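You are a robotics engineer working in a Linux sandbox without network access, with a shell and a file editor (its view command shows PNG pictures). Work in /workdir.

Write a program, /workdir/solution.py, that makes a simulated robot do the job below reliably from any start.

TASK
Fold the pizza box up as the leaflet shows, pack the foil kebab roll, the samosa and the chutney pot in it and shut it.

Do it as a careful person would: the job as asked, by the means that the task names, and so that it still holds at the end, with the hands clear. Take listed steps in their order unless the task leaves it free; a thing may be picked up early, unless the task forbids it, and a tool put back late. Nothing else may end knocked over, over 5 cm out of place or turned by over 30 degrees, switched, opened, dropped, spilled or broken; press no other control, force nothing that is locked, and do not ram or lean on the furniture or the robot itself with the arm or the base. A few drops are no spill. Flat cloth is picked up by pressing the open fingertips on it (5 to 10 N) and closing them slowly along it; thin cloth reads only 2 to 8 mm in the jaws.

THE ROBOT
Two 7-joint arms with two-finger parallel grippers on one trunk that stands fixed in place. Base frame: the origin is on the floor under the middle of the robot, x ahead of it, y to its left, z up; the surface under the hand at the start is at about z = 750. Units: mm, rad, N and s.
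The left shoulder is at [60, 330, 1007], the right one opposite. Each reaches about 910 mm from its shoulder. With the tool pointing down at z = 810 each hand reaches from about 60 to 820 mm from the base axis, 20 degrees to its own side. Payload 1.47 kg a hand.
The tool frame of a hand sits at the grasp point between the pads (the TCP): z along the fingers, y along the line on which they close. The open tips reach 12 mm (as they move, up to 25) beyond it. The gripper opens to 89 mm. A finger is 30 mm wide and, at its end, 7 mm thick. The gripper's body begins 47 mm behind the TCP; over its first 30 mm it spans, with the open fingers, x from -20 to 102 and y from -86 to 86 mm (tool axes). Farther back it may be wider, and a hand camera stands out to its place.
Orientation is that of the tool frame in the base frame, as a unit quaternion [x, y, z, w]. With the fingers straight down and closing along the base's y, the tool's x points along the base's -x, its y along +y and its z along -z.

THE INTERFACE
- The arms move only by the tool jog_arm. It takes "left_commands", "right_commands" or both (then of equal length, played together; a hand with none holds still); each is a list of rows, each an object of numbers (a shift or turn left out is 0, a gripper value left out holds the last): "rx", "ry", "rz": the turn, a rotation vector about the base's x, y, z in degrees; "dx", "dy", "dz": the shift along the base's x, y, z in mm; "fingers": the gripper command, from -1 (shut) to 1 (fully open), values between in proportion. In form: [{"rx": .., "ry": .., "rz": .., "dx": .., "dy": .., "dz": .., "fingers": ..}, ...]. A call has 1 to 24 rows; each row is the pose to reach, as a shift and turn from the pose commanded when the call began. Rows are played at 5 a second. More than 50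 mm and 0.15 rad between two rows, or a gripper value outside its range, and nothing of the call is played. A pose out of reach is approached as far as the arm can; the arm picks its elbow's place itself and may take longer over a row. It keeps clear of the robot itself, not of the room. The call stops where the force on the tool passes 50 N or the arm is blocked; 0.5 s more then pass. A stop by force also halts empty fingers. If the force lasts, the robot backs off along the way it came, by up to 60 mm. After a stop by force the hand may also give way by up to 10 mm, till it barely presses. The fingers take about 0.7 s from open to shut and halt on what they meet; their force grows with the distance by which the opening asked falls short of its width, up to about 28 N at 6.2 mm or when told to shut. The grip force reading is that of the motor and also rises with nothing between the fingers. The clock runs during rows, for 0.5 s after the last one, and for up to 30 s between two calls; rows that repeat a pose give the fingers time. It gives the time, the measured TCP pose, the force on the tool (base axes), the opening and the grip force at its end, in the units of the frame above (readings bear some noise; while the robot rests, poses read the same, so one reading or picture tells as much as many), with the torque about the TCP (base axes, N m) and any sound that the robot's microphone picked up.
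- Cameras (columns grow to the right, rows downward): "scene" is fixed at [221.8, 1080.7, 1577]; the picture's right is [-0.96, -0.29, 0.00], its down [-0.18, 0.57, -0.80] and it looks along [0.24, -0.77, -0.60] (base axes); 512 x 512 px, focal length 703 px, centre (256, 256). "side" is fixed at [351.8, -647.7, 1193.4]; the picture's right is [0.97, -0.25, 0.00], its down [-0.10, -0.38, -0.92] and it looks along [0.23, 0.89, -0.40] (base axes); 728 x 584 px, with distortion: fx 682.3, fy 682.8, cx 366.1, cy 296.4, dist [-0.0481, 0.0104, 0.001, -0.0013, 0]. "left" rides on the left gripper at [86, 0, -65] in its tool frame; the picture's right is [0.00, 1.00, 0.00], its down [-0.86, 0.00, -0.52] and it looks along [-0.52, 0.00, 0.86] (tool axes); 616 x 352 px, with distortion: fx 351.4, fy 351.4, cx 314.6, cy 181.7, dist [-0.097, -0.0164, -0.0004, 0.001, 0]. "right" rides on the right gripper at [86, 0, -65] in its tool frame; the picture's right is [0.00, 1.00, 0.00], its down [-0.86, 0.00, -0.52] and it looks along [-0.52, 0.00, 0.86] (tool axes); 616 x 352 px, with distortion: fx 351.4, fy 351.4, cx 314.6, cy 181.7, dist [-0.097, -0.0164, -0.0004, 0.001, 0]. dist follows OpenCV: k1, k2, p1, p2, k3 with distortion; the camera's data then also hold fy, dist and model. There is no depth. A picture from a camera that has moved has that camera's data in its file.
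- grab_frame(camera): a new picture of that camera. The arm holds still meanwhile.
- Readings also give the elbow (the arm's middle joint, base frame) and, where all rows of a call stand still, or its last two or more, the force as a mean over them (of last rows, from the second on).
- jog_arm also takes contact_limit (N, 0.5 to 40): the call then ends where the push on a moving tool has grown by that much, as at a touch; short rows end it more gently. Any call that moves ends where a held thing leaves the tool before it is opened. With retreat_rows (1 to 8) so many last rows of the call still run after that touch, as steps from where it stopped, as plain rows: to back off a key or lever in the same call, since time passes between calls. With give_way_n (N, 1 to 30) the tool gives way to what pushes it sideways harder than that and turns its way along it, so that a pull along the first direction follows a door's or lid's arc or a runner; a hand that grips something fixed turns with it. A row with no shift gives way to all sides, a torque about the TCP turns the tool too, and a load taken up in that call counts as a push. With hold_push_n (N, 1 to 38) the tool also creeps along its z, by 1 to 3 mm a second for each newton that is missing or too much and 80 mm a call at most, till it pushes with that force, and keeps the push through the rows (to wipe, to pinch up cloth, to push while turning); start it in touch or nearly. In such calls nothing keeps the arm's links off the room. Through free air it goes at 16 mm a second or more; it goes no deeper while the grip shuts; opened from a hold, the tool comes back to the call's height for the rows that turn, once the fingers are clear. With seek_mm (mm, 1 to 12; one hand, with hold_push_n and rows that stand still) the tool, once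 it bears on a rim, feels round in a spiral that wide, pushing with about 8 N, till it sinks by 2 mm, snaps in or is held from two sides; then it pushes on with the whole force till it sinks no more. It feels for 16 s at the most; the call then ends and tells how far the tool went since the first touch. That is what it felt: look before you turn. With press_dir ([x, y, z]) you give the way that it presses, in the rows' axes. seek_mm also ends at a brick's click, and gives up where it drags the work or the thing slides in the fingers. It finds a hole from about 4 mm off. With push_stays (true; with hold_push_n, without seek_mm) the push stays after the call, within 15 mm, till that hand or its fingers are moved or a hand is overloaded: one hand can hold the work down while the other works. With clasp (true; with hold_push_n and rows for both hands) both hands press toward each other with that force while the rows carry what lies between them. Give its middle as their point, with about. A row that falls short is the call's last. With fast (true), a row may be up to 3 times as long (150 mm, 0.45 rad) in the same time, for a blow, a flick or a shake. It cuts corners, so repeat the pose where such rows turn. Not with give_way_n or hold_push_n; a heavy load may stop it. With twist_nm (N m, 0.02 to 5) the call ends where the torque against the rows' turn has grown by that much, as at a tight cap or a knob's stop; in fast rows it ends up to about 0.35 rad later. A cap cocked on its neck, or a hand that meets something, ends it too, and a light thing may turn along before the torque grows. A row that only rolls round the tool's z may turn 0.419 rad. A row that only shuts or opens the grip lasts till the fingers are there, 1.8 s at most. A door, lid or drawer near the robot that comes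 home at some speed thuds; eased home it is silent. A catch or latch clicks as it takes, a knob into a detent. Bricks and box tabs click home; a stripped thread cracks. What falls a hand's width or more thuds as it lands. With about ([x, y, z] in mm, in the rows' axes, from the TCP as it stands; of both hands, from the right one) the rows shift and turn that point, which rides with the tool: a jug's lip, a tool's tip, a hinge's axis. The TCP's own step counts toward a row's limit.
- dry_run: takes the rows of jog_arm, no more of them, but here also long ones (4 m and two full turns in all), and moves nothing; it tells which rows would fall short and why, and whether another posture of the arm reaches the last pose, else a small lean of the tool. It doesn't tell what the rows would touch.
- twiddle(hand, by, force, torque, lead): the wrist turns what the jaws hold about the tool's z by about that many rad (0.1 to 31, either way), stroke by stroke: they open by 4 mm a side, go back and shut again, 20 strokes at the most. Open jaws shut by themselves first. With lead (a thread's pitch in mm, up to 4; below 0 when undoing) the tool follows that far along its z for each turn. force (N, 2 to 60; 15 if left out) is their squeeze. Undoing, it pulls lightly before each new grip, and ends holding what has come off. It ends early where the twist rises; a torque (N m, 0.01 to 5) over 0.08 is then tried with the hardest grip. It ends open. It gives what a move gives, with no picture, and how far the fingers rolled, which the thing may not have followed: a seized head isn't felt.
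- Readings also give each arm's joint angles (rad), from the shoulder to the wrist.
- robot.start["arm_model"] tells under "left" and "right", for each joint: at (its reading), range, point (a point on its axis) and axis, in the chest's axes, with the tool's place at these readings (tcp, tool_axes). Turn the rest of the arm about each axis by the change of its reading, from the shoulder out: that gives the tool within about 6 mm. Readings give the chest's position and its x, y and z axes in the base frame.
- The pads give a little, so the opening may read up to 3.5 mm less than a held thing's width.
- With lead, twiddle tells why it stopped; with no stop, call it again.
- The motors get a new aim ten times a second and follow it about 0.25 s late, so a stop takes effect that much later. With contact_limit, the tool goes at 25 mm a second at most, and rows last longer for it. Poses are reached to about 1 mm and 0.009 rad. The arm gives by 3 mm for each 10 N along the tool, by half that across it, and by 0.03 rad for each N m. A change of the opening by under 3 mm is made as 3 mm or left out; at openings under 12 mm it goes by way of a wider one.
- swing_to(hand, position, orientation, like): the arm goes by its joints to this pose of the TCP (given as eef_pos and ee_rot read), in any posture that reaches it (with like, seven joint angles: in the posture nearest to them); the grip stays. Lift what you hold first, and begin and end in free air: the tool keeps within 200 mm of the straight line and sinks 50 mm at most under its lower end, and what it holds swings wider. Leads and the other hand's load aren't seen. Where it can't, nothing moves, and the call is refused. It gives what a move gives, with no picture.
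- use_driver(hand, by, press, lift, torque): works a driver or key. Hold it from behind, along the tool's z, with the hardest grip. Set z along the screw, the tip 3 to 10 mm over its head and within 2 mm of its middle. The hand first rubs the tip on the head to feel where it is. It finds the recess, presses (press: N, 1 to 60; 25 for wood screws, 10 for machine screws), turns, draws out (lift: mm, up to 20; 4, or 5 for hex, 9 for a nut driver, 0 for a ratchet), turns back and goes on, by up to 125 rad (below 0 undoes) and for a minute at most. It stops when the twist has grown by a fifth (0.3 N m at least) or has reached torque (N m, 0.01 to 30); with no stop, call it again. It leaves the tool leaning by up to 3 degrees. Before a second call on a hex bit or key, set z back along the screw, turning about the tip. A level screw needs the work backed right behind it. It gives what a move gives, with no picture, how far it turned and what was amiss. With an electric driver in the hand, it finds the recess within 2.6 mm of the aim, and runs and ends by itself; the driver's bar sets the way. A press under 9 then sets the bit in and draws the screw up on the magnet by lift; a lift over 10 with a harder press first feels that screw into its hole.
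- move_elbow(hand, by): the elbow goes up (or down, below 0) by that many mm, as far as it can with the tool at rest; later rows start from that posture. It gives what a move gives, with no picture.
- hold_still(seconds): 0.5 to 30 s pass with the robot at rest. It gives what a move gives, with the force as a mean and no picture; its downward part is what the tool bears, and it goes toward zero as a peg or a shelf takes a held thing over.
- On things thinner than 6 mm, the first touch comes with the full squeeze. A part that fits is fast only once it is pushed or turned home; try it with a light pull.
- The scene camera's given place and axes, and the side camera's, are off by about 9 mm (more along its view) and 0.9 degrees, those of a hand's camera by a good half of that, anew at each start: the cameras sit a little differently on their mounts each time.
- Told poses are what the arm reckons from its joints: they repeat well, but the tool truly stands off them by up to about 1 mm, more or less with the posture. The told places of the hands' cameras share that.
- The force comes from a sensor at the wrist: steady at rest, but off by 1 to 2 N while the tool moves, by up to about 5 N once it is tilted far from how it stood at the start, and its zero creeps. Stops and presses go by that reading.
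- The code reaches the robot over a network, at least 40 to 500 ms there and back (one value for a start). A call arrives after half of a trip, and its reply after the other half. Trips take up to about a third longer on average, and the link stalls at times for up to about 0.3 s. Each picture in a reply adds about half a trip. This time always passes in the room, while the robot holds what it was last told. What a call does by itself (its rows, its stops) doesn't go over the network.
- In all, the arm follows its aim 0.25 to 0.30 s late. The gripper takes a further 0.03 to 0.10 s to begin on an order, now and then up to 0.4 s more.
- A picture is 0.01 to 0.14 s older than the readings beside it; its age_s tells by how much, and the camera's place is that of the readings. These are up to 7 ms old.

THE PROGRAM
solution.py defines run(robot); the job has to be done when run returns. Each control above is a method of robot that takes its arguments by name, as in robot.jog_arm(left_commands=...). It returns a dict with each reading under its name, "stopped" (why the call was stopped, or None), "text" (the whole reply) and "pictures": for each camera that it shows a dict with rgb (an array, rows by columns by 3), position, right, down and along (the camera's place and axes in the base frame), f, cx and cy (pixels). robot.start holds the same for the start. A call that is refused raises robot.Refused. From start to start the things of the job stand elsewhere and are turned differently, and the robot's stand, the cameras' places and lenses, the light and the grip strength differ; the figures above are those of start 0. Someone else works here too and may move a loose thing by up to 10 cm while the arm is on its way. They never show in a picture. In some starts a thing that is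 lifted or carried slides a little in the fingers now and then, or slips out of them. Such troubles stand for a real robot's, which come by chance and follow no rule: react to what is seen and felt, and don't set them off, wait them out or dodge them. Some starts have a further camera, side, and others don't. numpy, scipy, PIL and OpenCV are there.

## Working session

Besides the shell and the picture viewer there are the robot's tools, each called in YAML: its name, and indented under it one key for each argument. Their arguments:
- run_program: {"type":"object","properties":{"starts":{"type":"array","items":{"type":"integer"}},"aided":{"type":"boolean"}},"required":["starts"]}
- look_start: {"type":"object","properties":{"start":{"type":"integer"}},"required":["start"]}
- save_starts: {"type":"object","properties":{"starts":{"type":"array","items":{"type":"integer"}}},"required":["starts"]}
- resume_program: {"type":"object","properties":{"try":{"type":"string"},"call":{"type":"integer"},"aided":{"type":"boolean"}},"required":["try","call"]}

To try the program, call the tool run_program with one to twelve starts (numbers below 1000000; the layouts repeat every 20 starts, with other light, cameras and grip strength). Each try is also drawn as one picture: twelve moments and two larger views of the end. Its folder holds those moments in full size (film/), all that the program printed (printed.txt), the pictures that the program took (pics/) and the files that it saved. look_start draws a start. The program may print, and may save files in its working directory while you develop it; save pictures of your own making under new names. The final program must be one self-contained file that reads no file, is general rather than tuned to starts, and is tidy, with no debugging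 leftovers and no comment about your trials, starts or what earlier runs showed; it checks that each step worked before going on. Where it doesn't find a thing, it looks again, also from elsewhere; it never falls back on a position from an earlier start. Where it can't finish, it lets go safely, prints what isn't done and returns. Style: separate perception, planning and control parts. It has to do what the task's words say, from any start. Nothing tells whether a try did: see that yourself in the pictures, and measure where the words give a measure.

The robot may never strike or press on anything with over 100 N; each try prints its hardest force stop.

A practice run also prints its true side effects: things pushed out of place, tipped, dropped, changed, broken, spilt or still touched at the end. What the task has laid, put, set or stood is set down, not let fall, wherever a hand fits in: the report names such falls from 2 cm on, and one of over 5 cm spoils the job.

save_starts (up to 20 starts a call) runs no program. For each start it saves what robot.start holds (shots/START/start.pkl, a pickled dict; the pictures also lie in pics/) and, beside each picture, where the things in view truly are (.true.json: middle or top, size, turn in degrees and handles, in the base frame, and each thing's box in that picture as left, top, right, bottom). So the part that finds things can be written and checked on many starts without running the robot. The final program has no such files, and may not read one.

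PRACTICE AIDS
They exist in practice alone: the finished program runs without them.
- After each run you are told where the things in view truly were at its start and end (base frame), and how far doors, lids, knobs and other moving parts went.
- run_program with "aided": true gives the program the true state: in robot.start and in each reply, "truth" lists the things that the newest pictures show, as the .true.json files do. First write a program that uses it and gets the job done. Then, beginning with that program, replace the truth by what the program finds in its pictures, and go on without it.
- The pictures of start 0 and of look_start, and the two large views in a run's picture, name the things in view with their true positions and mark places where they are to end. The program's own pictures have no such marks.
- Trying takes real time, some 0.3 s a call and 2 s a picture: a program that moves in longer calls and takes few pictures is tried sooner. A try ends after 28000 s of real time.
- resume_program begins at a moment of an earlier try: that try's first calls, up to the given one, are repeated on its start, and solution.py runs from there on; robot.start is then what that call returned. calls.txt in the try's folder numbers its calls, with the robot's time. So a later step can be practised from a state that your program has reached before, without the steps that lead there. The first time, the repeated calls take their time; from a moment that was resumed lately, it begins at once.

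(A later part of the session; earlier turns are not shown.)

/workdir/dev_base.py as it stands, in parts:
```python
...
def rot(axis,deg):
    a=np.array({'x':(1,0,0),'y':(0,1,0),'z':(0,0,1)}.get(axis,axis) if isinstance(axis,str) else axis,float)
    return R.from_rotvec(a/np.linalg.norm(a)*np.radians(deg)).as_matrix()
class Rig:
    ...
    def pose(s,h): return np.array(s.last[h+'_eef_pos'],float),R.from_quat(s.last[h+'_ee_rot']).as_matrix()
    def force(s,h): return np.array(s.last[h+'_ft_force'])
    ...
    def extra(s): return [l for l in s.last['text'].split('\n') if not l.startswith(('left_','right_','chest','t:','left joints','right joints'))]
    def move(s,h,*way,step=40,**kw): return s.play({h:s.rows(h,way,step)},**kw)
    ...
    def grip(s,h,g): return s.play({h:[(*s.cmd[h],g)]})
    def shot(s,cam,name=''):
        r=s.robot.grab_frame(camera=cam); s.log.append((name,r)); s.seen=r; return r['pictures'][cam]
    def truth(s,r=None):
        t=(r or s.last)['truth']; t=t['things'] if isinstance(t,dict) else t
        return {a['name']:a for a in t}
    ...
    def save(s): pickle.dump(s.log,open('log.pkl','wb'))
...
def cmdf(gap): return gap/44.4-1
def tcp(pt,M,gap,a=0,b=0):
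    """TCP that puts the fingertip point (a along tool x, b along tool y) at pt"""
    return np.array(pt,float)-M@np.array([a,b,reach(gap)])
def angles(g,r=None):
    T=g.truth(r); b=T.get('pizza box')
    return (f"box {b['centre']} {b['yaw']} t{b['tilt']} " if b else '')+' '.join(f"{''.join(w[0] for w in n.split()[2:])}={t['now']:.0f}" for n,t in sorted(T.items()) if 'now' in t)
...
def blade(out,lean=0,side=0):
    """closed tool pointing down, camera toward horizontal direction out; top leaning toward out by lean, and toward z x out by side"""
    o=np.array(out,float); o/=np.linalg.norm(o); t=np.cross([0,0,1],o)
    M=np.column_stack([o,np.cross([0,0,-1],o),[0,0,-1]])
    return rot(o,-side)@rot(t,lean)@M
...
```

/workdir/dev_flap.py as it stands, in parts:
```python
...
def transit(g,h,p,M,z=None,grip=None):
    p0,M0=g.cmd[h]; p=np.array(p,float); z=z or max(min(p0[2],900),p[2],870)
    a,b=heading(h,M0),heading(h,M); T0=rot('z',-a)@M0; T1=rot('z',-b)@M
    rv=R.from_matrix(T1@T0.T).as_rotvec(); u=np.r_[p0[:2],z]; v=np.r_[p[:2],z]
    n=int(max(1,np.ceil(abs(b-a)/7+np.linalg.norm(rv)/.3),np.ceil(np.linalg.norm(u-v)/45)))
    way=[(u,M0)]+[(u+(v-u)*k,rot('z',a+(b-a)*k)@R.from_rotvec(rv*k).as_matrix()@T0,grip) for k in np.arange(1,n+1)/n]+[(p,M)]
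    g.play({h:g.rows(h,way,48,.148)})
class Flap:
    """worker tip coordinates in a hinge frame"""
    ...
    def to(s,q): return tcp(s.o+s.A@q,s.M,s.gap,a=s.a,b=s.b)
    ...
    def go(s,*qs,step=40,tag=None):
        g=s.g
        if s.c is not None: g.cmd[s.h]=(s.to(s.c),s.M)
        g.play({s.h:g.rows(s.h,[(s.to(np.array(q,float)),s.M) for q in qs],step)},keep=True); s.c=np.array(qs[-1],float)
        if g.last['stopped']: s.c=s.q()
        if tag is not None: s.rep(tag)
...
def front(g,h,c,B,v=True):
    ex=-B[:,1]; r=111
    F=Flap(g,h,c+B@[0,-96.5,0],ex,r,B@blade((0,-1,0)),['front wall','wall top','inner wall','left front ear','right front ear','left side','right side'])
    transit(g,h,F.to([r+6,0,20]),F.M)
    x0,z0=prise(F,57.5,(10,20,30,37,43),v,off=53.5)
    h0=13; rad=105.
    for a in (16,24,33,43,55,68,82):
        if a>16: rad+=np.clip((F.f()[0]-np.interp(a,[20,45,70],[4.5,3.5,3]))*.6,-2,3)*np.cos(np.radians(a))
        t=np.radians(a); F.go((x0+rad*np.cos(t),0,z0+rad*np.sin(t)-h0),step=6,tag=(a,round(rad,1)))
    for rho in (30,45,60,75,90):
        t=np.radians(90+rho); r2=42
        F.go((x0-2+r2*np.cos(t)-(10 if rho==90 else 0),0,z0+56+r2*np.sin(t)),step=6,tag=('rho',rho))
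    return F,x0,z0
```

```bash
cd /workdir && ls runs/028_start0 && cat runs/028_start0/calls.txt | cut -c1-150 && cat runs/028_start0/printed.txt | cut -c1-220 | tail -150
```

```text
calls.txt
film
film.png
log.pkl
pics
printed.txt
solution.py
1 1.5 s jog_arm
2 4.1 s jog_arm
3 4.5 s grab_frame
4 6.0 s hold_still
5 11.6 s jog_arm
6 17.3 s jog_arm
7 18.6 s jog_arm
8 19.8 s jog_arm
9 22.7 s jog_arm
10 26.1 s jog_arm
11 27.3 s jog_arm
12 28.7 s jog_arm
13 30.4 s jog_arm
14 31.7 s jog_arm
15 33.1 s jog_arm
16 34.9 s jog_arm
17 36.3 s jog_arm
18 37.7 s jog_arm
19 39.3 s jog_arm
20 41.6 s jog_arm
21 44.5 s jog_arm
22 47.2 s jog_arm
23 48.5 s jog_arm
24 49.9 s jog_arm
25 51.1 s jog_arm
26 54.5 s hold_still
27 57.5 s jog_arm
28 60.4 s jog_arm
29 61.5 s jog_arm
30 63.0 s jog_arm
31 64.0 s jog_arm
32 67.3 s jog_arm
33 68.5 s jog_arm
34 68.9 s grab_frame
35 70.5 s hold_still
36 76.2 s jog_arm
37 78.3 s jog_arm
38 79.6 s jog_arm
39 81.2 s jog_arm
40 82.2 s jog_arm
41 85.1 s jog_arm
42 86.5 s jog_arm
43 87.9 s jog_arm
44 92.3 s jog_arm
45 92.7 s grab_frame
46 94.2 s hold_still
47 100.7 s jog_arm
48 106.3 s jog_arm
49 107.6 s jog_arm
50 110.5 s jog_arm
51 113.6 s jog_arm
52 114.7 s jog_arm
53 116.1 s jog_arm
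54 117.8 s jog_arm
55 119.0 s jog_arm
56 120.3 s jog_arm
57 121.8 s jog_arm
58 123.2 s jog_arm
59 124.5 s jog_arm
60 126.2 s jog_arm
61 128.7 s jog_arm
62 131.6 s jog_arm
63 134.2 s jog_arm
64 135.5 s jog_arm
65 136.7 s jog_arm
66 138.0 s jog_arm
67 139.3 s jog_arm
68 140.4 s jog_arm
69 143.7 s hold_still
70 146.1 s jog_arm
71 149.0 s jog_arm
72 150.0 s jog_arm
73 151.5 s jog_arm
74 152.6 s jog_arm
75 156.6 s jog_arm
76 156.9 s grab_frame
77 158.5 s hold_still
78 160.4 s jog_arm
79 161.6 s jog_arm
80 164.5 s jog_arm
81 167.1 s jog_arm
82 168.5 s jog_arm
83 172.2 s jog_arm
84 175.5 s hold_still
85 177.6 s jog_arm
86 180.3 s jog_arm
87 181.6 s jog_arm
88 184.0 s jog_arm
89 185.5 s jog_arm
90 189.2 s jog_arm
91 192.5 s hold_still
92 194.6 s jog_arm
93 197.3 s jog_arm
94 198.6 s jog_arm
95 200.1 s jog_arm
96 203.3 s jog_arm
97 205.4 s jog_arm
98 206.7 s jog_arm
99 209.6 s jog_arm
100 209.9 s grab_frame
101 211.4 s hold_still
102 213.9 s jog_arm
103 216.1 s jog_arm
104 220.5 s jog_arm
105 223.8 s hold_still
106 225.9 s jog_arm
107 228.6 s jog_arm
108 229.8 s jog_arm
109 232.1 s jog_arm
110 234.3 s jog_arm
111 238.7 s jog_arm
112 242.1 s hold_still
113 244.2 s jog_arm
114 246.8 s jog_arm
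115 248.1 s jog_arm
116 248.5 s grab_frame
117 250.9 s jog_arm
118 252.1 s jog_arm
119 253.6 s jog_arm
120 255.3 s jog_arm
121 256.5 s jog_arm
122 257.6 s jog_arm
123 259.3 s jog_arm
124 260.7 s jog_arm
125 262.2 s jog_arm
126 263.4 s jog_arm
127 264.7 s jog_arm
128 266.7 s jog_arm
129 269.2 s jog_arm
130 270.6 s jog_arm
131 272.1 s jog_arm
132 273.5 s jog_arm
133 275.2 s jog_arm
134 276.9 s jog_arm
135 278.6 s jog_arm
136 280.5 s jog_arm
137 282.7 s jog_arm
138 284.0 s jog_arm
139 285.2 s jog_arm
140 286.5 s jog_arm
141 288.0 s jog_arm
142 288.3 s grab_frame
box [503.0, 51.0, 751.0] 15.0 t0 iw=-0 lfe=-0 llw=0 wt=-0
pin left t 22.7 [519.9  58.9 780.7] F [ 5.5 -2.1 29. ] gap 0.0 
touch ang [0.0] cmd [59.  0. -1.] tip [59.6 -0.1  0.5] F [2.8 0.6 5.2] [503.0, 51.0, 751.0] 15.0  28.7
in ang [0.0] cmd [50.   0.   0.5] tip [51.9 -0.6  0.6] F [4.4 0.7 1.5] [503.0, 51.0, 751.0] 15.0  30.4
load ang [-0.0] cmd [44.7  0.2  0.7] tip [51.6 -0.6  0.7] F [12.9  0.6  6.1] [503.0, 51.0, 751.0] 15.0  31.7
9 ang [6.2] cmd [42.2  0.4 10.8] tip [51.3 -0.4  6.5] F [14.6 -0.6 -0.6] [503.0, 51.0, 751.0] 15.0  33.1
18 ang [18.0] cmd [38.8  0.2 21. ] tip [48.9 -0.5 17.3] F [15.9 -0.8 -0.3] [503.0, 51.0, 751.0] 15.0  34.9
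26 ang [25.7] cmd [35.4 -0.  27.2] tip [46.2 -0.5 23.8] F [18.8  0.   3.1] [503.0, 51.0, 751.0] 15.0  36.3
33 ang [35.9] cmd [32.7 -0.  33. ] tip [41.9 -0.5 31.8] F [16.6  1.3  5.7] [503.0, 51.0, 751.0] 15.0  37.7
back ang [21.2] cmd [45.3  0.4 20.6] tip [48.4 -0.2 19.9] F [ 5.2 -1.2  0.9] [503.0, 51.0, 751.0] 15.0  39.3
seat ang [12.7] cmd [47.6  0.   2. ] tip [50.8  0.2  0.7] F [5.3 0.5 1.5] [503.0, 51.0, 751.0] 15.0  41.6
60 ang [60.8] cmd [22.4  0.  35.1] tip [25.7  0.1 35.3] F [6.9 1.4 3.6] [503.0, 51.0, 751.0] 15.0  44.5
135 ang [133.4] cmd [-32.8   0.   35.6] tip [-30.7  -0.4  35.5] F [3.5 0.5 1.2] [503.0, 51.0, 751.0] 15.0  47.2
133 ang [137.8] cmd [-37.    0.2  32. ] tip [-33.4  -0.7  32.9] F [7.1 0.4 3.9] [503.0, 51.0, 751.0] 15.0  48.5
137 ang [143.0] cmd [-40.7   0.3  27.9] tip [-36.1  -0.4  30. ] F [10.2  1.2  7.3] [503.0, 51.0, 751.0] 15.0  49.9
143 ang [148.1] cmd [-43.6   0.7  23.2] tip [-38.7  -0.4  26.6] F [12.8  2.2 11.2] [503.0, 51.0, 751.0] 15.0  51.1
held 148.0 ang [151.2] cmd [-43.6   0.7  23.2] tip [-39.8  -0.5  24.5] F [8.8 0.7 6.2] [503.0, 51.0, 751.0] 15.0  54.5
   free ang [87.4] cmd [12.  0. 46.] tip [11.7 -0.2 46.2] F [-0.2  0.1  0.2] [503.0, 51.0, 751.0] 15.0  60.4
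box [503.0, 51.0, 751.0] 15.0 t0 bw=0 fw=0 iw=-0 lbe=-21 lfe=-21 ls=87 rbe=0 rfe=0 rs=0 wt=-0
grip left t 82.2 [414.   27.1 794.8] F [-0.1  0.1  0. ] gap 2.7 
moved left t 85.1 [363.1 149.8 794.9] F [-0.2 -0.2  0.1] gap 2.7 
box [455.0, 149.0, 752.0] 0.0 t0 bw=0 fw=0 iw=-0 lbe=-21 lfe=-21 ls=90 rs=0 wt=-0
box [455.0, 149.0, 752.0] 0.0 t0 bw=-0 fw=0 iw=-0 lbe=-21 lfe=-21 ls=88 rs=0 wt=-0
box [455.0, 149.0, 752.0] 0.0 t0 bw=-0 lbe=-21 llw=0 l=0 lf=0 rbe=0 rlw=0
pin right t 110.5 [434.1 145.6 781. ] F [-4.4  2.5 31.9] gap 0.0 
seat ang [15.3] cmd [47.7  0.   1.8] tip [50.4 -0.3  4.8] F [ 5.7 -0.7  0.2] [455.0, 149.0, 751.0] 0.0  128.7
held 148.8 ang [155.1] cmd [-47.2   0.7  16.1] tip [-43.3  -0.1  23. ] F [4.5 0.  6.6] [455.0, 149.0, 751.0] 0.0  143.7
   free ang [89.9] cmd [12.1  0.  45.8] tip [11.6 -0.9 46.9] F [ 0.1 -0.2  0.1] [455.0, 149.0, 751.0] 0.0  149.0
SHORT right [435.7 149.6 790.5] [435.2 147.3 784.9] []
box [455.0, 149.0, 751.0] 0.0 t0 bw=0 fw=0 lbe=-21 lfe=-21 llw=0 ls=87 l=-0 rbe=-28 rfe=-28 rs=90 wt=-0
pin right t 164.5 [453.6 124.3 780.9] F [ 0.2  2.8 12.6] gap 0.0 
158 ang [151.4, 83.3] cmd [62.6 69.3 22. ] tip [62.2 68.9 23. ] F [-0.4  0.6  0.4] [454.0, 149.0, 751.0] 0.0  172.2
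up ang [85.9, 81.9] cmd [ 67.9 122.9  85. ] tip [ 67.4 122.8  85.7] F [-0.1  0.   0. ] [454.0, 149.0, 751.0] 0.0  181.6
158 ang [151.2, 81.3] cmd [-62.6  69.3  22. ] tip [-62.8  68.7  23.6] F [0.7 0.6 0.3] [456.0, 147.0, 751.0] -1.0 189.2
up ang [85.6, 79.8] cmd [-67.9 122.9  85. ] tip [-68.1 122.6  85.7] F [ 0.1 -0.2 -0.2] [456.0, 147.0, 751.0] -1.0 198.6
pin left t 209.6 [453.4 163.1 780.2] F [-0.6 -0.4 26.7] gap 0.0 
box [456.0, 147.0, 751.0] -1.0 t0 bw=0 fw=0 lbe=86 lfe=-21 ls=80 rbe=86 rfe=-28 rs=82 wt=-0
158 ang [148.2, 82.5] cmd [ 62.6 -69.3  22. ] tip [ 62.7 -69.5  21.6] F [-0.6 -0.2  0.3] [456.0, 147.0, 751.0] -1.0 220.5
up ang [85.3, 82.2] cmd [  67.9 -122.9   85. ] tip [  67.7 -123.3   84.7] F [-0.3  0.1  0. ] [456.0, 147.0, 751.0] -1.0 229.8
158 ang [149.8, 79.7] cmd [-62.6 -69.3  22. ] tip [-62.6 -69.9  22.1] F [ 0.5 -0.1  0.4] [456.0, 147.0, 751.0] -1.0 238.7
up ang [85.9, 79.5] cmd [ -67.9 -122.9   85. ] tip [ -68.1 -123.5   84.2] F [-0.2  0.1 -0.3] [456.0, 147.0, 751.0] -1.0 248.1
touch ang [0.0, -0.0, -0.0, 85.9, None, 79.5, 82.2] cmd [117.   0.  -1.] tip [116.9   0.2   0.4] F [ 0.8 -1.6  4.5] [456.0, 147.0, 751.0] -1.0 253.6
in ang [0.0, -0.0, -0.0, 85.9, None, 79.5, 82.2] cmd [108.    0.    0.4] tip [110.6  -0.    0.5] F [ 3.8 -1.2  4.1] [456.0, 147.0, 751.0] -1.0 255.3
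load ang [0.0, -0.0, -0.0, 85.9, None, 79.5, 82.2] cmd [102.5  -0.4   1.4] tip [110.3  -0.    0.6] F [11.9 -0.8  5. ] [456.0, 147.0, 751.0] -1.0 256.5
load ang [0.0, -0.0, -0.0, 85.9, None, 79.5, 82.2] cmd [100.6  -0.7   2.8] tip [110.2  -0.    0.6] F [13.2 -1.5  4. ] [456.0, 147.0, 751.0] -1.0 257.6
10 ang [2.3, 3.3, 3.0, 85.9, None, 79.5, 82.2] cmd [99.4 -1.2 13.9] tip [109.3  -0.   11.3] F [13.2  1.3  0.7] [456.0, 148.0, 751.0] -1.0 259.3
20 ang [2.2, 8.1, 7.9, 85.9, None, 79.5, 82.2] cmd [96.6 -0.7 22.6] tip [106.9   0.   19.9] F [14.5 -0.7  2.7] [456.0, 148.0, 751.0] -1.0 260.7
30 ang [-0.0, 17.5, 15.4, 85.9, 85.2, 79.5, 82.2] cmd [92.5 -1.  31.9] tip [101.5   0.   30.4] F [12.6 -0.5  3.5] [456.0, 148.0, 751.0] -1.0 262.2
37 ang [-0.1, 18.3, 22.2, 85.9, 85.2, 79.5, 82.2] cmd [88.8 -1.1 36.2] tip [97.5 -0.1 35.8] F [14.2 -2.   7. ] [456.0, 148.0, 751.0] -1.0 263.4
43 ang [-0.1, 18.4, 30.4, 85.9, 85.2, 79.5, 82.2] cmd [86.1 -1.8 40.4] tip [92.6 -0.1 41.4] F [10.5 -0.1  6.6] [456.0, 148.0, 751.0] -1.0 264.7
back ang [-0.0, 7.5, 14.6, 85.9, None, 79.5, 82.2] cmd [103.4  -1.8  18.8] tip [106.5   0.2  18.8] F [4.7 2.3 1.5] [456.0, 148.0, 751.0] -1.0 266.7
seat ang [-0.0, 6.2, 12.1, 85.9, None, 79.5, 82.2] cmd [106.2   0.    1.9] tip [107.5  -0.1   0.9] F [ 2.5 -1.1  0.5] [456.0, 148.0, 751.0] -1.0 269.2
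(16, 105.0) ang [3.0, 10.4, 18.0, 85.9, None, 79.5, 82.2] cmd [100.2   0.   16.3] tip [102.7   0.   15.2] F [ 4.4 -0.8  0.6] [456.0, 148.0, 751.0] -1.0 270.6
(24, np.float64(105.0)) ang [9.0, 12.3, 20.1, 85.9, 85.2, 79.5, 82.2] cmd [95.2  0.  30.1] tip [96.9 -0.2 28.9] F [ 3.  -0.7  0.1] [456.0, 148.0, 751.0] -1.0 272.1
(33, np.float64(104.6)) ang [15.5, 14.7, 23.0, 85.9, 85.2, 79.5, 82.2] cmd [86.9  0.  44.3] tip [87.8  0.1 43.2] F [ 2.4 -1.1 -0.7] [456.0, 148.0, 751.0] -1.0 273.5
(43, np.float64(104.0)) ang [24.4, 15.7, 24.4, 85.9, 85.2, 79.5, 82.2] cmd [75.3  0.  58.4] tip [75.8  0.3 57.9] F [ 2.2  0.  -0.6] [456.0, 148.0, 751.0] -1.0 275.2
(55, np.float64(103.7)) ang [35.8, 16.2, 25.1, 85.9, 85.2, 79.5, 82.2] cmd [58.7  0.  72.3] tip [59.   0.1 72. ] F [ 2.1 -0.6  0.3] [456.0, 148.0, 751.0] -1.0 276.9
(68, np.float64(103.5)) ang [49.4, 15.4, 24.0, 85.9, 85.2, 79.5, 82.2] cmd [38.   0.  83.3] tip [38.8  0.2 83. ] F [ 2.  -0.1  0.8] [456.0, 148.0, 751.0] -1.0 278.6
(82, np.float64(103.4)) ang [67.5, 14.0, 21.8, 85.9, 85.2, 79.5, 82.2] cmd [13.6  0.  89.8] tip [14.4 -0.  89.9] F [1.9 0.5 1.8] [456.0, 148.0, 751.0] -1.0 280.5
('rho', 30) ang [90.8, 13.7, 20.5, 92.4, 93.3, 79.5, 82.2] cmd [-23.8   0.   92.8] tip [-23.2   0.5  91.9] F [ 2.4 -0.4  0.4] [456.0, 148.0, 751.0] -1.0 282.7
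('rho', 45) ang [92.5, 18.8, 26.7, 103.2, 107.7, 79.4, 82.0] cmd [-32.5   0.   86.1] tip [-31.9   0.4  86.5] F [ 3.  -0.4  2. ] [456.0, 148.0, 751.0] -1.0 284.0
('rho', 60) ang [92.6, 30.5, 29.3, 103.9, 109.1, 79.4, 82.0] cmd [-39.1   0.   77.4] tip [-38.7   0.3  78.3] F [ 2.4 -0.5  3.3] [456.0, 148.0, 751.0] -1.0 285.2
('rho', 75) ang [92.7, 42.6, 31.6, 104.1, 110.1, 79.5, 82.0] cmd [-43.3   0.   67.3] tip [-43.4   0.6  69.2] F [ 3.4 -0.9  4.8] [456.0, 148.0, 751.0] -1.0 286.5
('rho', 90) ang [92.5, 33.2, 54.6, 102.8, 108.5, 79.9, 82.0] cmd [-54.8   0.   56.4] tip [-53.8   2.8  61.6] F [ 5.2 -1.  10.1] [456.0, 148.0, 751.0] -1.0 288.0
```

View /workdir/runs/028_start0/film.png

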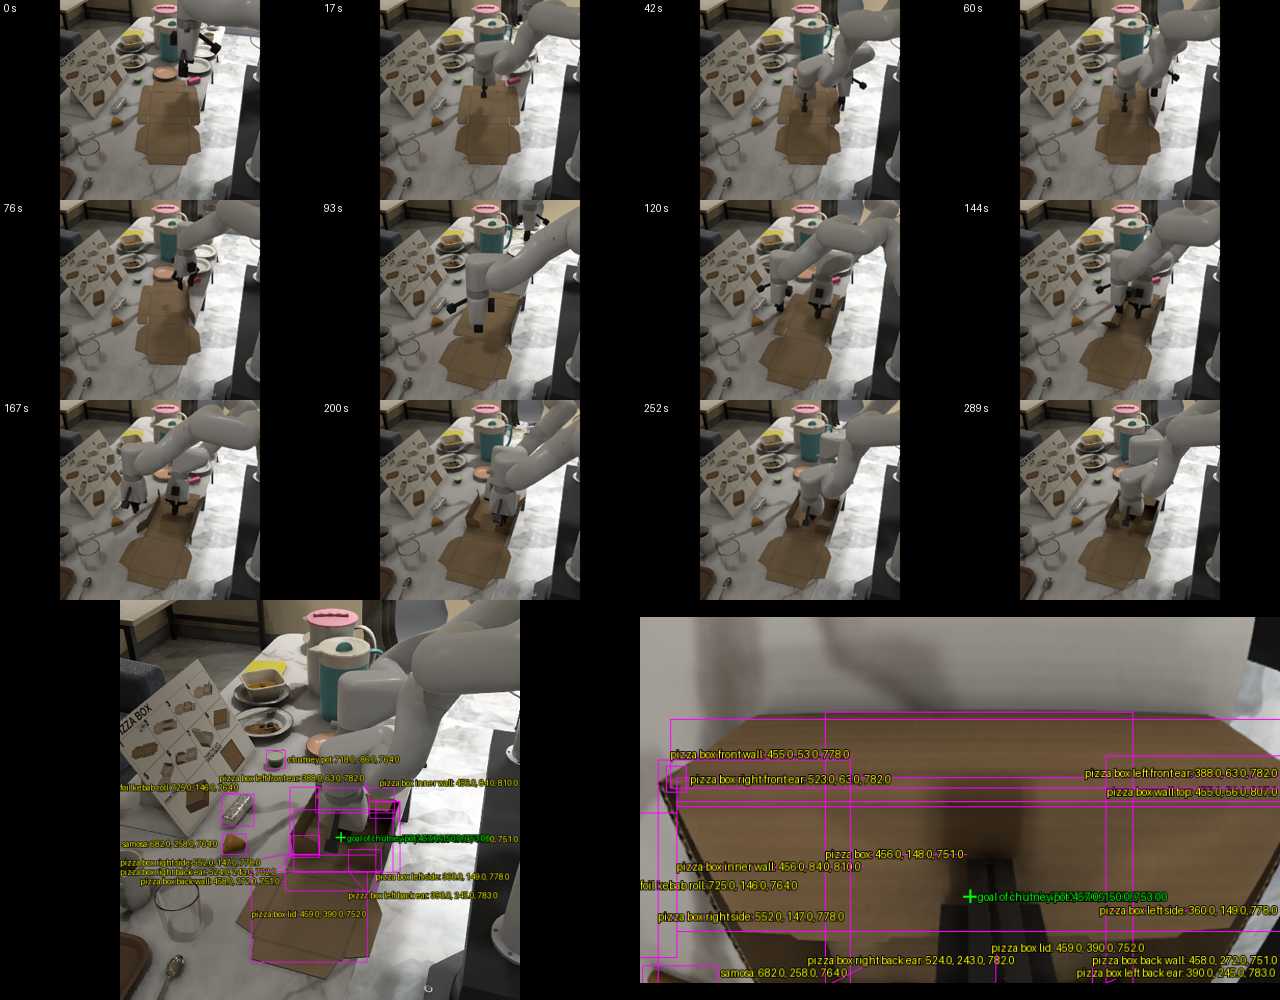

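```bash
cd /workdir && ls runs/028_start0/pics runs/028_start0/film start0/pics; cat util.py; cat mont.py; cat kin.py; cat plan20.py; nproc; free -g
```

```text
runs/028_start0/film:
00_0s.png
01_17s.png
02_42s.png
03_60s.png
04_76s.png
05_93s.png
06_120s.png
07_144s.png
08_167s.png
09_200s.png
10_252s.png
11_289s.png

runs/028_start0/pics:
000_left.json
000_left.png
000_right.json
000_right.png
000_scene.json
000_scene.png
000_side.json
000_side.png
003_scene.json
003_scene.png
044_scene.json
044_scene.png
058_scene.json
058_scene.png
097_scene.json
097_scene.png
125_scene.json
125_scene.png
143_side.json
143_side.png
172_side.json
172_side.png

start0/pics:
000_left.json
000_left.png
000_right.json
000_right.png
000_scene.json
000_scene.png
000_side.json
000_side.png
import numpy as np, cv2, pickle, json, glob
def project(cam,P):
    d=np.asarray(P,float)-np.asarray(cam['position'])
    z=d@np.asarray(cam['along']); z=np.where(z>1,z,np.nan)
    x=d@np.asarray(cam['right'])/z; y=d@np.asarray(cam['down'])/z
    k=cam.get('dist')
    if k is not None:
        r2=x*x+y*y; g=1+k[0]*r2+k[1]*r2**2+k[4]*r2**3
        g=np.where(r2<1.6,g,np.nan)
        x,y=x*g+2*k[2]*x*y+k[3]*(r2+2*x*x), y*g+k[2]*(r2+2*y*y)+2*k[3]*x*y
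    return np.stack([cam['cx']+cam['f']*x,cam['cy']+cam.get('fy',cam['f'])*y],-1)
def rect(cam,c,yaw,xr,yr,s,z=753):
    xs=np.arange(xr[0],xr[1],1/s); ys=np.arange(yr[0],yr[1],1/s)
    Y,X=np.meshgrid(ys,xs)
    ca,sa=np.cos(yaw),np.sin(yaw)
    P=np.stack([c[0]+ca*X-sa*Y,c[1]+sa*X+ca*Y,0*X+z],-1)
    uv=np.nan_to_num(project(cam,P),nan=-10).astype(np.float32)
    return cv2.remap(cam['rgb'],uv[...,0],uv[...,1],cv2.INTER_CUBIC)
def loadpic(path):
    c=json.load(open(path.replace('.png','.json'))); c['rgb']=cv2.imread(path)[...,::-1].copy(); return c
import sys,cv2,glob,numpy as np
# mont.py out cols scale files...
out,cols,sc=sys.argv[1],int(sys.argv[2]),float(sys.argv[3])
ims=[]
for f in sys.argv[4:]:
    im=cv2.imread(f); im=(255*(im/255.)**0.8).astype(np.uint8)
    k=sc*616/im.shape[1] if im.shape[0]==352 else sc*352/im.shape[0]*1.0
    im=cv2.resize(im,None,fx=k,fy=k,interpolation=cv2.INTER_AREA if k<1 else cv2.INTER_CUBIC)
    cv2.putText(im,f.split('/')[-1][:-4],(3,14),0,.45,(0,255,255)); ims.append(im)
H=max(i.shape[0] for i in ims); W=max(i.shape[1] for i in ims)
ims=[np.pad(i,((0,H-i.shape[0]),(0,W-i.shape[1]),(0,0))) for i in ims]
ims+=[np.zeros_like(ims[0])]*(-len(ims)%cols)
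cv2.imwrite(out,np.vstack([np.hstack(ims[i:i+cols]) for i in range(0,len(ims),cols)]))
import numpy as np
from scipy.spatial.transform import Rotation as R
class Chain:
    def __init__(s,model,chest=(0,0,1007)):
        s.at=np.array(model['at']); s.lim=np.array(model['range']); s.pt=np.array(model['point'])+chest
        s.ax=np.array(model['axis']); s.ax/=np.linalg.norm(s.ax,axis=1)[:,None]
        s.tcp=np.array(model['tcp'])+chest; s.M=R.from_matrix(np.array(model['tool_axes']).T).as_matrix()
    def fk(s,q):
        Rs=R.from_rotvec(s.ax*(np.asarray(q)-s.at)[:,None]).as_matrix()
        A=np.eye(3); t=np.zeros(3); pts=[]; axs=[]
        for Ri,p,a in zip(Rs,s.pt,s.ax):
            pts.append(A@p+t); axs.append(A@a)
            t=t+A@(p-Ri@p); A=A@Ri
        p=A@s.tcp+t; pts=np.array(pts); axs=np.array(axs)
        J=np.vstack([np.cross(axs,p-pts).T,axs.T])
        return p,A@s.M,J,pts
    def ik(s,p,M,q0,pull=0.0):
        q=np.array(q0,float); W=np.diag([1,1,1,200,200,200.])
        for i in range(80):
            a,A,J,_=s.fk(q); e=W@np.r_[p-a,R.from_matrix(M@A.T).as_rotvec()]; J=W@J
            if np.linalg.norm(e)<.05: break
            d=J.T@np.linalg.solve(J@J.T+100*np.eye(6),e); d*=min(1,.3/abs(d).max())
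            q=q+d; q[:6]=np.clip(q[:6],*s.lim[:6].T)
        return q,np.linalg.norm(e)
import json,glob,numpy as np,cv2
half=[(0,-207.5),(33,-207.5),(33,-210.5),(69,-210.5),(69,-207.5),(88,-207.5),(90,-156.5),(93,-150),(93,-96.5),(95,-96),(95,-152),(133,-152),(143,-132),(144.5,-93),(144.5,93),(143,132),(133,152),(95,152),(95,96),(93,96.5),(93,149),(88,150),(88,155),(110,165),(126,183),(133.5,205),(133.5,310),(88,327),(82,332),(70,378),(0,378)]
out=np.array(half+[(-x,y) for x,y in half[::-1]],float)
def things(i):
    T={}
    for f in glob.glob(f'shots/{i}/pics/*.true.json'):
        for t in json.load(open(f))['things']: T[t['name']]=t
    return T
if __name__=='__main__':
  ims=[]
  for i in range(20):
    T=things(i); b=T['pizza box']; c=np.array(b['centre'][:2]); a=np.radians(b['yaw'])
    ref=T.get('peach saucer'); sh=np.array(ref['centre'][:2])-[595,-195] if ref else None
    if sh is None:
        ref=T['toothpick holder']; sh=np.array(ref['centre'][:2])-[429,-161]
    s=.4; im=np.full((260,400,3),255,np.uint8)
    P=lambda p:np.int32(np.round(np.stack([(620-(np.array(p)[...,1]-sh[1]))*s,(880-(np.array(p)[...,0]-sh[0]))*s],-1)))
    Rm=np.array([[np.cos(a),-np.sin(a)],[np.sin(a),np.cos(a)]])
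    cv2.fillPoly(im,[P(out@Rm.T+c)],(120,170,200))
    cv2.line(im,P(np.array([350,-500])+sh),P(np.array([350,700])+sh),(0,0,0))
    for n,t in T.items():
        if 'size' in t and 'centre' in t and not n.startswith('pizza'):
            w,l,_=t['size']
            if t['tilt']>45: w=t['size'][2]
            box=cv2.boxPoints((tuple(t['centre'][:2]),(w,l),t['yaw']))
            col=(0,0,255) if n in('samosa','chutney pot','foil kebab roll') else (100,100,100)
            if abs(w-l)<1 : cv2.circle(im,P(t['centre'][:2]),int(w/2*s),col)
            else: cv2.polylines(im,[P(box)],True,col)
    cv2.putText(im,f"{i} sh{sh} c{c} y{b['yaw']}",(2,12),0,.4,(0,0,0)); cv2.rectangle(im,(0,0),(399,259),(0,0,0)); ims.append(im)
    print(i,sh,c-sh,b['yaw'],[(n[:3],(np.array(T[n]['centre'][:2])-sh).tolist()) for n in('foil kebab roll','samosa','chutney pot') if n in T], sorted(n for n in T if not n.startswith('pizza')) if i<3 else '')
  cv2.imwrite('v/a.png',np.vstack([np.hstack(ims[k:k+4]) for k in range(0,20,4)]))
2
               total        used        free      shared  buff/cache   available
Mem:               3           0           3           0           0           3
Swap:              0           0           0
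```

```bash
cd /workdir && cp exp.py exp_028.py && cat >> dev_flap.py <<'EOF'
def nudge(g,h,c,B,sx,y=-65):
    M=B@blade((0,-1 if h=='right' else 1,0))
    F=Flap(g,h,c+B@[sx*91.5,y,0],B[:,0]*sx,0,M,('left' if sx<0 else 'right')+' side',a=0)
    transit(g,h,F.to([30,0,80]),M,z=855)
    F.go((30,0,46),step=20)
    F.go((12,0,46),(6,0,46),step=4,tag='nudge')
    F.go((14,0,46),step=1); F.go((20,0,80),tag='off')
def pinch(g,h,c,B,rhos,r=40,last=True):
    M=B@blade((1,0,0)); names=['front wall','wall top','inner wall','left front ear','right front ear','left side','right side']
    def rep(tag):
        T=g.truth(); print(tag,[T.get('pizza box '+n,{}).get('now') for n in names],'p',B.T@(g.pose(h)[0]-c),'F',B.T@g.force(h),'gap',g.last[h+'_finger_gap'],g.last[h+'_gripper_force'],angles(g)[4:30],g.extra()[-2:])
    def at(yo,yi,z):
        gap=max(yi-yo,0); return (tcp(c+B@[0,(yo+yi)/2,z],M,gap),M,cmdf(gap))
    return at,rep
EOF
cat > exp.py <<'EOF'
def run(robot):
    g=Rig(robot)
    c,B=np.array([456,147.5,750.]),rot('z',-1)
    nudge(g,'right',c,B,-1); nudge(g,'right',c,B,1)
    F,x0,z0=front(g,'right',c,B)
    g.shot('side')
    g.save()
EOF
sed -i 's/for rho in (30,45,60,75,90):/for rho in (30,45,60,75):/' dev_flap.py
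cat dev_base.py dev_flap.py exp.py > solution.py
```

```text
(no output)
```

resume_program:
  try: "028_start0"
  call: 116
  aided: true

```text
start 0: the program ran to its end; ended at 306 s after 34 calls; force stops 0; side effects: pizza box is still touched; pizza box inner is still touched; picture: runs/029_start0/film.png
truly, at the start (base frame, mm): pizza box middle [503.0, 51.0, 751.0], turned 15.0 degrees; foil kebab roll middle [725.0, 146.0, 764.0], turned -95.0 degrees; pizza box inside top [503.0, 52.0, 753.0], turned 15.0 degrees; samosa middle [682.0, 258.0, 764.0], turned 103.0 degrees; chutney pot middle [718.0, -86.0, 764.0], turned -30.0 degrees; toothpick holder middle [429.0, -161.0, 764.0], turned -46.0 degrees; holder cap middle [405.0, -184.0, 764.0], turned -49.0 degrees; pizza box left front ear middle [421.0, -98.0, 751.0], turned to -0.0 degrees (shut 90.0, open 0.0); pizza box inner wall middle [551.0, -126.0, 751.0], turned to -0.0 degrees (shut 90.0, open 0.0); pizza box wall top middle [543.0, -97.0, 751.0], turned to -0.0 degrees (shut 90.0, open 0.0); pizza box front wall middle [535.0, -68.0, 751.0], turned to -0.0 degrees (shut 90.0, open 0.0); curry plate middle [446.0, -317.0, 764.0], turned -50.0 degrees; peach saucer middle [595.0, -195.0, 761.0], turned -90.0 degrees; jug lid middle [632.0, -402.0, 970.0], turned 28.0 degrees; pizza box left side middle [389.0, 20.0, 751.0], turned to 0.0 degrees (shut 90.0, open 0.0); pizza box left lid wing middle [336.0, 259.0, 751.0], turned to 0.0 degrees (shut 90.0, open 0.0)
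truly, at the end (base frame, mm): pizza box middle [456.0, 148.0, 751.0], turned -1.0 degrees; foil kebab roll middle [725.0, 146.0, 764.0], turned -95.0 degrees; pizza box inside top [457.0, 150.0, 753.0], turned -1.0 degrees; samosa middle [682.0, 258.0, 764.0], turned 103.0 degrees; chutney pot middle [718.0, -86.0, 764.0], turned -30.0 degrees; pizza box inner wall middle [456.0, 83.0, 815.0], turned to 30.3 degrees (shut 90.0, open 0.0); pizza box wall top middle [455.0, 55.0, 807.0], turned to 46.0 degrees (shut 90.0, open 0.0); pizza box front wall middle [455.0, 52.0, 778.0], turned to 90.9 degrees (shut 90.0, open 0.0); pizza box left front ear middle [389.0, 59.0, 782.0], turned to 95.9 degrees (shut 90.0, open 0.0); pizza box left side middle [361.0, 149.0, 778.0], turned to 82.3 degrees (shut 90.0, open 0.0); pizza box right front ear middle [520.0, 59.0, 780.0], turned to 98.3 degrees (shut 90.0, open 0.0); pizza box right side middle [550.0, 147.0, 778.0], turned to 85.9 degrees (shut 90.0, open 0.0); pizza box left back ear middle [392.0, 245.0, 782.0], turned to 85.5 degrees (shut 90.0, open 0.0); pizza box right back ear middle [522.0, 243.0, 780.0], turned to 85.7 degrees (shut 90.0, open 0.0); pizza box back wall middle [458.0, 272.0, 751.0], turned to 0.1 degrees (shut 90.0, open 0.0); pizza box lid middle [459.0, 390.0, 752.0], turned to -0.1 degrees (shut 90.0, open 0.0)
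truly, parts that move: pizza box left front ear turns from 90 (shut) to 0 (open) degrees: -0 at the start, -45.7 to 149.9 on the way, 95.9 at the end; pizza box inner wall turns from 90 (shut) to 0 (open) degrees: -0 at the start, -0 to 30.5 on the way, 30.3 at the end; pizza box wall top turns from 90 (shut) to 0 (open) degrees: -0 at the start, -0 to 46 on the way, 46 at the end; pizza box front wall turns from 90 (shut) to 0 (open) degrees: -0 at the start, -0.1 to 90.9 on the way, 90.9 at the end; pizza box left side turns from 90 (shut) to 0 (open) degrees: 0 at the start, 0 to 151.2 on the way, 82.3 at the end; pizza box left lid wing turns from 90 (shut) to 0 (open) degrees: 0 at the start, 0 to 0.1 on the way, 0.1 at the end; pizza box back wall turns from 90 (shut) to 0 (open) degrees: -0 at the start, -0 to 0.1 on the way, 0.1 at the end; pizza box left back ear turns from 90 (shut) to 0 (open) degrees: 0 at the start, -45.6 to 151.2 on the way, 85.5 at the end
15.9, 17.2, 85.9, 85.2, 82.2, 86.6] cmd [94.5 -1.2 29.9] tip [102.   -0.2  30.5] F [13.6 -1.4  4.4] [456.0, 148.0, 751.0] -1.0 280.9
37 ang [-0.1, 16.5, 24.3, 85.9, 85.2, 82.2, 86.6] cmd [91.5 -1.7 34.3] tip [98.1 -0.2 36.2] F [12.9 -1.4  6.2] [456.0, 148.0, 751.0] -1.0 282.2
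43 ang [-0.1, 16.5, 30.5, 85.9, 85.2, 82.2, 86.6] cmd [88.6 -2.1 37.6] tip [94.7 -0.1 40.1] F [11.7 -0.7  7. ] [456.0, 148.0, 751.0] -1.0 283.4
back ang [-0.0, 5.4, 14.5, 85.9, None, 82.2, 86.6] cmd [105.2  -2.4  17.5] tip [107.4  -0.4  18.7] F [5.2 2.7 1.5] [456.0, 148.0, 751.0] -1.0 285.5
seat ang [-0.0, 4.2, 12.2, 85.9, None, 82.2, 86.6] cmd [106.8   0.    1.8] tip [108.5   0.4   1.9] F [ 4.3 -0.4  0.9] [456.0, 148.0, 751.0] -1.0 287.8
(16, 105.0) ang [0.5, 10.5, 21.6, 85.9, 85.2, 82.2, 86.6] cmd [100.8   0.   16.2] tip [102.7   0.3  16.4] F [ 6.3 -1.1  1.5] [456.0, 148.0, 751.0] -1.0 289.2
(24, np.float64(106.1)) ang [7.6, 11.7, 22.5, 85.9, 85.2, 82.2, 86.6] cmd [96.8  0.  30.4] tip [97.4  0.3 30.5] F [ 4.  -0.1  0.9] [456.0, 148.0, 751.0] -1.0 290.7
(33, np.float64(106.1)) ang [15.0, 13.6, 24.4, 85.9, 85.2, 82.2, 86.6] cmd [88.8  0.  45.1] tip [88.5  0.4 45.3] F [ 2.7  0.1 -0.4] [456.0, 148.0, 751.0] -1.0 292.3
(43, np.float64(105.7)) ang [24.0, 14.8, 26.2, 85.9, 85.2, 82.2, 86.6] cmd [77.2  0.  59.4] tip [76.1  0.1 59.8] F [ 2.   0.8 -0.1] [456.0, 148.0, 751.0] -1.0 294.0
(55, np.float64(105.3)) ang [36.0, 15.3, 26.9, 85.9, 85.2, 82.2, 86.6] cmd [60.2  0.  73.5] tip [58.5  0.1 74.3] F [ 2.6 -0.9  0.5] [456.0, 148.0, 751.0] -1.0 295.7
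(68, np.float64(105.2)) ang [51.0, 13.9, 24.8, 85.9, 85.2, 82.2, 86.6] cmd [39.2  0.  84.8] tip [37.5  0.1 86. ] F [1.7 0.5 0.6] [456.0, 148.0, 751.0] -1.0 297.4
(82, np.float64(105.1)) ang [69.9, 11.4, 20.9, 85.9, 87.1, 82.2, 86.2] cmd [14.5  0.  91.3] tip [12.8 -0.1 92.5] F [ 1.8 -0.2  0.7] [456.0, 148.0, 751.0] -1.0 299.4
('rho', 30) ang [90.5, 13.3, 22.6, 91.2, 90.2, 82.2, 86.2] cmd [-23.2   0.   92.7] tip [-23.8   0.6  93.2] F [ 3.2 -0.   0.5] [456.0, 148.0, 751.0] -1.0 301.6
('rho', 45) ang [90.7, 20.0, 29.2, 92.1, 94.3, 82.2, 86.1] cmd [-31.9   0.   86. ] tip [-32.1   0.4  87.2] F [ 3.6 -0.4  2.1] [456.0, 148.0, 751.0] -1.0 302.9
('rho', 60) ang [90.8, 32.6, 30.3, 93.7, 97.9, 82.2, 86.0] cmd [-38.5   0.   77.3] tip [-39.4   0.5  79.4] F [ 3.  -0.1  2.5] [456.0, 148.0, 751.0] -1.0 304.1
('rho', 75) ang [90.9, 46.0, 30.3, 95.9, 98.3, 82.3, 85.9] cmd [-42.7   0.   67.2] tip [-44.8   0.7  69.8] F [ 2.2 -0.6  2.9] [456.0, 148.0, 751.0] -1.0 305.4
```

```bash
cd /workdir && head -8 runs/029_start0/printed.txt | cut -c1-200; cat runs/029_start0/calls.txt | tail -36 | tr '\n' ';'; ls runs/029_start0/pics
```

```text
nudge ang [91.1] cmd [ 6.  0. 46.] tip [ 6.4 -1.1 47.1] F [ 0.7 -0.3  2.2] [456.0, 147.0, 751.0] -1.0 254.0
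off ang [82.2] cmd [20.  0. 80.] tip [20.9 -0.7 80.2] F [-0.   0.2  0.1] [456.0, 147.0, 751.0] -1.0 257.7
nudge ang [92.0] cmd [ 6.  0. 46.] tip [ 7.8 -0.3 47.2] F [4.4 1.1 0.2] [456.0, 147.0, 751.0] -1.0 263.7
off ang [86.6] cmd [20.  0. 80.] tip [20.2  0.7 80.6] F [ 0.1 -0.2  0.1] [456.0, 147.0, 751.0] -1.0 267.4
touch ang [0.0, -0.0, -0.0, 85.9, None, 82.2, 86.6] cmd [117.   0.  -1.] tip [115.8   0.5   0.3] F [0.1 0.  2.2] [456.0, 147.0, 751.0] -1.0 273.3
in ang [0.0, -0.0, -0.0, 85.9, None, 82.2, 86.6] cmd [108.    0.    0.3] tip [111.1  -0.3   0.6] F [ 6.5 -2.1  2.8] [456.0, 147.0, 751.0] -1.0 275.0
load ang [0.0, -0.0, -0.0, 85.9, None, 82.2, 86.6] cmd [103.7  -0.7   0.9] tip [110.8  -0.3   0.7] F [13.2 -1.4  3.1] [456.0, 147.0, 751.0] -1.0 276.3
10 ang [2.5, 2.7, 2.3, 85.9, None, 82.2, 86.6] cmd [102.5  -1.2  11.5] tip [110.2  -0.2  10.3] F [11.7  1.   0.2] [456.0, 148.0, 751.0] -1.0 277.9
115 248.1 s jog_arm;116 248.5 s grab_frame;117 250.4 s jog_arm;118 251.7 s jog_arm;119 254.0 s jog_arm;120 256.4 s jog_arm;121 257.7 s jog_arm;122 260.1 s jog_arm;123 261.4 s jog_arm;124 263.7 s jog_arm;125 266.2 s jog_arm;126 267.4 s jog_arm;127 270.6 s jog_arm;128 271.7 s jog_arm;129 273.3 s jog_arm;130 275.0 s jog_arm;131 276.3 s jog_arm;132 277.9 s jog_arm;133 279.5 s jog_arm;134 280.9 s jog_arm;135 282.2 s jog_arm;136 283.4 s jog_arm;137 285.5 s jog_arm;138 287.8 s jog_arm;139 289.2 s jog_arm;140 290.7 s jog_arm;141 292.3 s jog_arm;142 294.0 s jog_arm;143 295.7 s jog_arm;144 297.4 s jog_arm;145 299.4 s jog_arm;146 301.6 s jog_arm;147 302.9 s jog_arm;148 304.1 s jog_arm;149 305.4 s jog_arm;150 305.8 s grab_frame;148_side.json
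148_side.png
186_side.json
186_side.png
```

```bash
cd /workdir && cat > exp.py <<'EOF'
def run(robot):
    g=Rig(robot); h='right'
    c,B=np.array([456,147.5,750.]),rot('z',-1)
    at,rep=pinch(g,h,c,B,None)
    rep('start')
    g.move(h,at(-56.5,-56.5,68)); rep('turned')
    g.move(h,at(-80,-56.5,68),at(-104,-54,66)); rep('open')
    for rho,yo in ((90,-104),(105,-102),(120,-99),(135,-98.5),(150,-98),(165,-98),(175,-98)):
        t=np.radians(rho); yi=-90+38*np.sin(t)-1.5*np.cos(t); z=56+38*np.cos(t)+1.5*np.sin(t)
        g.move(h,at(yo,yi,z),step=5); rep(rho)
    p,M,_=at(-98,-88.5,17)
    g.move(h,(p,M,-1)); g.grip(h,-1); rep('squeeze')
    g.shot('side'); g.shot('scene'); g.shot('left')
    g.save()
EOF
cat dev_base.py dev_flap.py exp.py > solution.py
```

```text
(no output)
```

resume_program:
  try: "029_start0"
  call: 149
  aided: true

```text
start 0: the program ran to its end; ended at 324 s after 14 calls; force stops 0; side effects: pizza box is still touched; pizza box front is still touched; pizza box inner is still touched; picture: runs/030_start0/film.png
truly, at the start (base frame, mm): pizza box middle [503.0, 51.0, 751.0], turned 15.0 degrees; foil kebab roll middle [725.0, 146.0, 764.0], turned -95.0 degrees; pizza box inside top [503.0, 52.0, 753.0], turned 15.0 degrees; samosa middle [682.0, 258.0, 764.0], turned 103.0 degrees; chutney pot middle [718.0, -86.0, 764.0], turned -30.0 degrees; toothpick holder middle [429.0, -161.0, 764.0], turned -46.0 degrees; holder cap middle [405.0, -184.0, 764.0], turned -49.0 degrees; pizza box left front ear middle [421.0, -98.0, 751.0], turned to -0.0 degrees (shut 90.0, open 0.0); pizza box inner wall middle [551.0, -126.0, 751.0], turned to -0.0 degrees (shut 90.0, open 0.0); pizza box wall top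 middle [543.0, -97.0, 751.0], turned to -0.0 degrees (shut 90.0, open 0.0); pizza box front wall middle [535.0, -68.0, 751.0], turned to -0.0 degrees (shut 90.0, open 0.0); curry plate middle [446.0, -317.0, 764.0], turned -50.0 degrees; peach saucer middle [595.0, -195.0, 761.0], turned -90.0 degrees; jug lid middle [632.0, -402.0, 970.0], turned 28.0 degrees; pizza box left side middle [389.0, 20.0, 751.0], turned to 0.0 degrees (shut 90.0, open 0.0); pizza box left lid wing middle [336.0, 259.0, 751.0], turned to 0.0 degrees (shut 90.0, open 0.0)
truly, at the end (base frame, mm): pizza box middle [457.0, 148.0, 751.0], turned -1.0 degrees; foil kebab roll middle [725.0, 146.0, 764.0], turned -95.0 degrees; pizza box inside top [457.0, 150.0, 753.0], turned -1.0 degrees; samosa middle [682.0, 258.0, 764.0], turned 103.0 degrees; chutney pot middle [718.0, -86.0, 764.0], turned -30.0 degrees; pizza box wall top middle [456.0, 54.0, 804.0], turned to 95.8 degrees (shut 90.0, open 0.0); pizza box inner wall middle [456.0, 67.0, 779.0], turned to 64.5 degrees (shut 90.0, open 0.0); pizza box front wall middle [456.0, 51.0, 778.0], turned to 88.9 degrees (shut 90.0, open 0.0); pizza box right front ear middle [518.0, 54.0, 778.0], turned to 89.6 degrees (shut 90.0, open 0.0); pizza box left side middle [365.0, 149.0, 778.0], turned to 90.2 degrees (shut 90.0, open 0.0); pizza box right side middle [548.0, 147.0, 778.0], turned to 90.2 degrees (shut 90.0, open 0.0); pizza box left back ear middle [396.0, 244.0, 778.0], turned to 85.5 degrees (shut 90.0, open 0.0); pizza box right back ear middle [520.0, 243.0, 778.0], turned to 85.7 degrees (shut 90.0, open 0.0); pizza box back wall middle [458.0, 272.0, 751.0], turned to 0.1 degrees (shut 90.0, open 0.0); toothpick holder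 middle [429.0, -161.0, 764.0], turned -46.0 degrees; pizza box lid middle [459.0, 390.0, 752.0], turned to -0.1 degrees (shut 90.0, open 0.0)
truly, parts that move: pizza box left front ear turns from 90 (shut) to 0 (open) degrees: -0 at the start, -0 to 97.2 on the way, 89.6 at the end; pizza box inner wall turns from 90 (shut) to 0 (open) degrees: -0 at the start, -0 to 64.5 on the way, 64.5 at the end; pizza box wall top turns from 90 (shut) to 0 (open) degrees: -0 at the start, -0 to 97.8 on the way, 95.8 at the end; pizza box front wall turns from 90 (shut) to 0 (open) degrees: -0 at the start, -0.1 to 90.9 on the way, 88.9 at the end; pizza box left side turns from 90 (shut) to 0 (open) degrees: 0 at the start, 0 to 91.1 on the way, 90.2 at the end; pizza box left lid wing turns from 90 (shut) to 0 (open) degrees: 0 at the start, 0 to 0 on the way, 0 at the end; pizza box right side turns from 90 (shut) to 0 (open) degrees: 82.2 at the start, 82.2 to 92 on the way, 90.2 at the end; pizza box left back ear turns from 90 (shut) to 0 (open) degrees: 85.5 at the start, 85.5 to 85.5 on the way, 85.5 at the end
start [90.9, 46.0, 30.3, 95.9, 98.3, 82.3, 85.9] p [  0.5 -66.9  93.8] F [-0.6 -2.2  2.9] gap 0.0 22.5 [456.0, 148.0, 751.0] -1.0 []
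turned [90.3, 50.1, 28.2, 95.8, 92.4, 82.6, 85.8] p [  1.6 -58.7  92. ] F [ 2.6 -3.   4. ] gap 0.0 22.6 [456.0, 148.0, 751.0] -1.0 []
open [90.1, 54.2, 27.7, 96.0, 92.6, 83.0, 85.8] p [ -0.3 -78.1  88.4] F [1.6 0.  2.8] gap 50.1 0.7 [456.0, 148.0, 751.0] -1.0 []
90 [90.6, 56.7, 30.7, 97.2, 93.7, 83.3, 85.9] p [  0.9 -78.8  82.8] F [-1.1 -4.5  8.6] gap 53.1 0.4 [457.0, 148.0, 751.0] -1.0 []
105 [90.6, 60.8, 34.8, 97.2, 94.1, 84.6, 86.1] p [  1.1 -77.3  76.6] F [-2.9 -6.8 13.5] gap 49.5 2.1 [457.0, 148.0, 751.0] -1.0 []
SHORT right [454.6  69.8 812.2] [453.2  70.1 805.8] []
120 [90.5, 89.1, 36.9, 93.3, 93.3, 89.2, 89.2] p [ -1.4 -77.4  55.8] F [0.6 0.5 3.6] gap 42.9 0.3 [457.0, 148.0, 751.0] -1.0 []
135 [89.7, 96.0, 36.8, 91.5, 91.4, 90.1, 90.1] p [ -1.5 -80.1  54.7] F [-0.8 -0.2  4.2] gap 34.8 2.1 [457.0, 148.0, 751.0] -1.0 []
150 [90.2, 97.8, 49.5, 91.6, 91.5, 90.2, 90.2] p [ -0.3 -84.1  51.6] F [-2.2 -3.   8.5] gap 26.4 3.9 [457.0, 148.0, 751.0] -1.0 []
165 [90.3, 97.1, 60.7, 90.6, 90.4, 90.2, 90.2] p [ -0.1 -86.7  49.3] F [-2.3 -1.9 12. ] gap 21.3 6.5 [457.0, 148.0, 751.0] -1.0 []
175 [89.1, 96.7, 63.0, 89.6, 89.6, 90.2, 90.2] p [  0.  -88.   49.4] F [-2.6 -0.  13. ] gap 20.4 23.9 [457.0, 148.0, 751.0] -1.0 []
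squeeze [88.9, 96.2, 63.9, 89.6, 89.6, 90.2, 90.2] p [  0.1 -88.3  49.3] F [-4.4  2.3 24.3] gap 20.1 23.4 [457.0, 148.0, 751.0] -1.0 []
```

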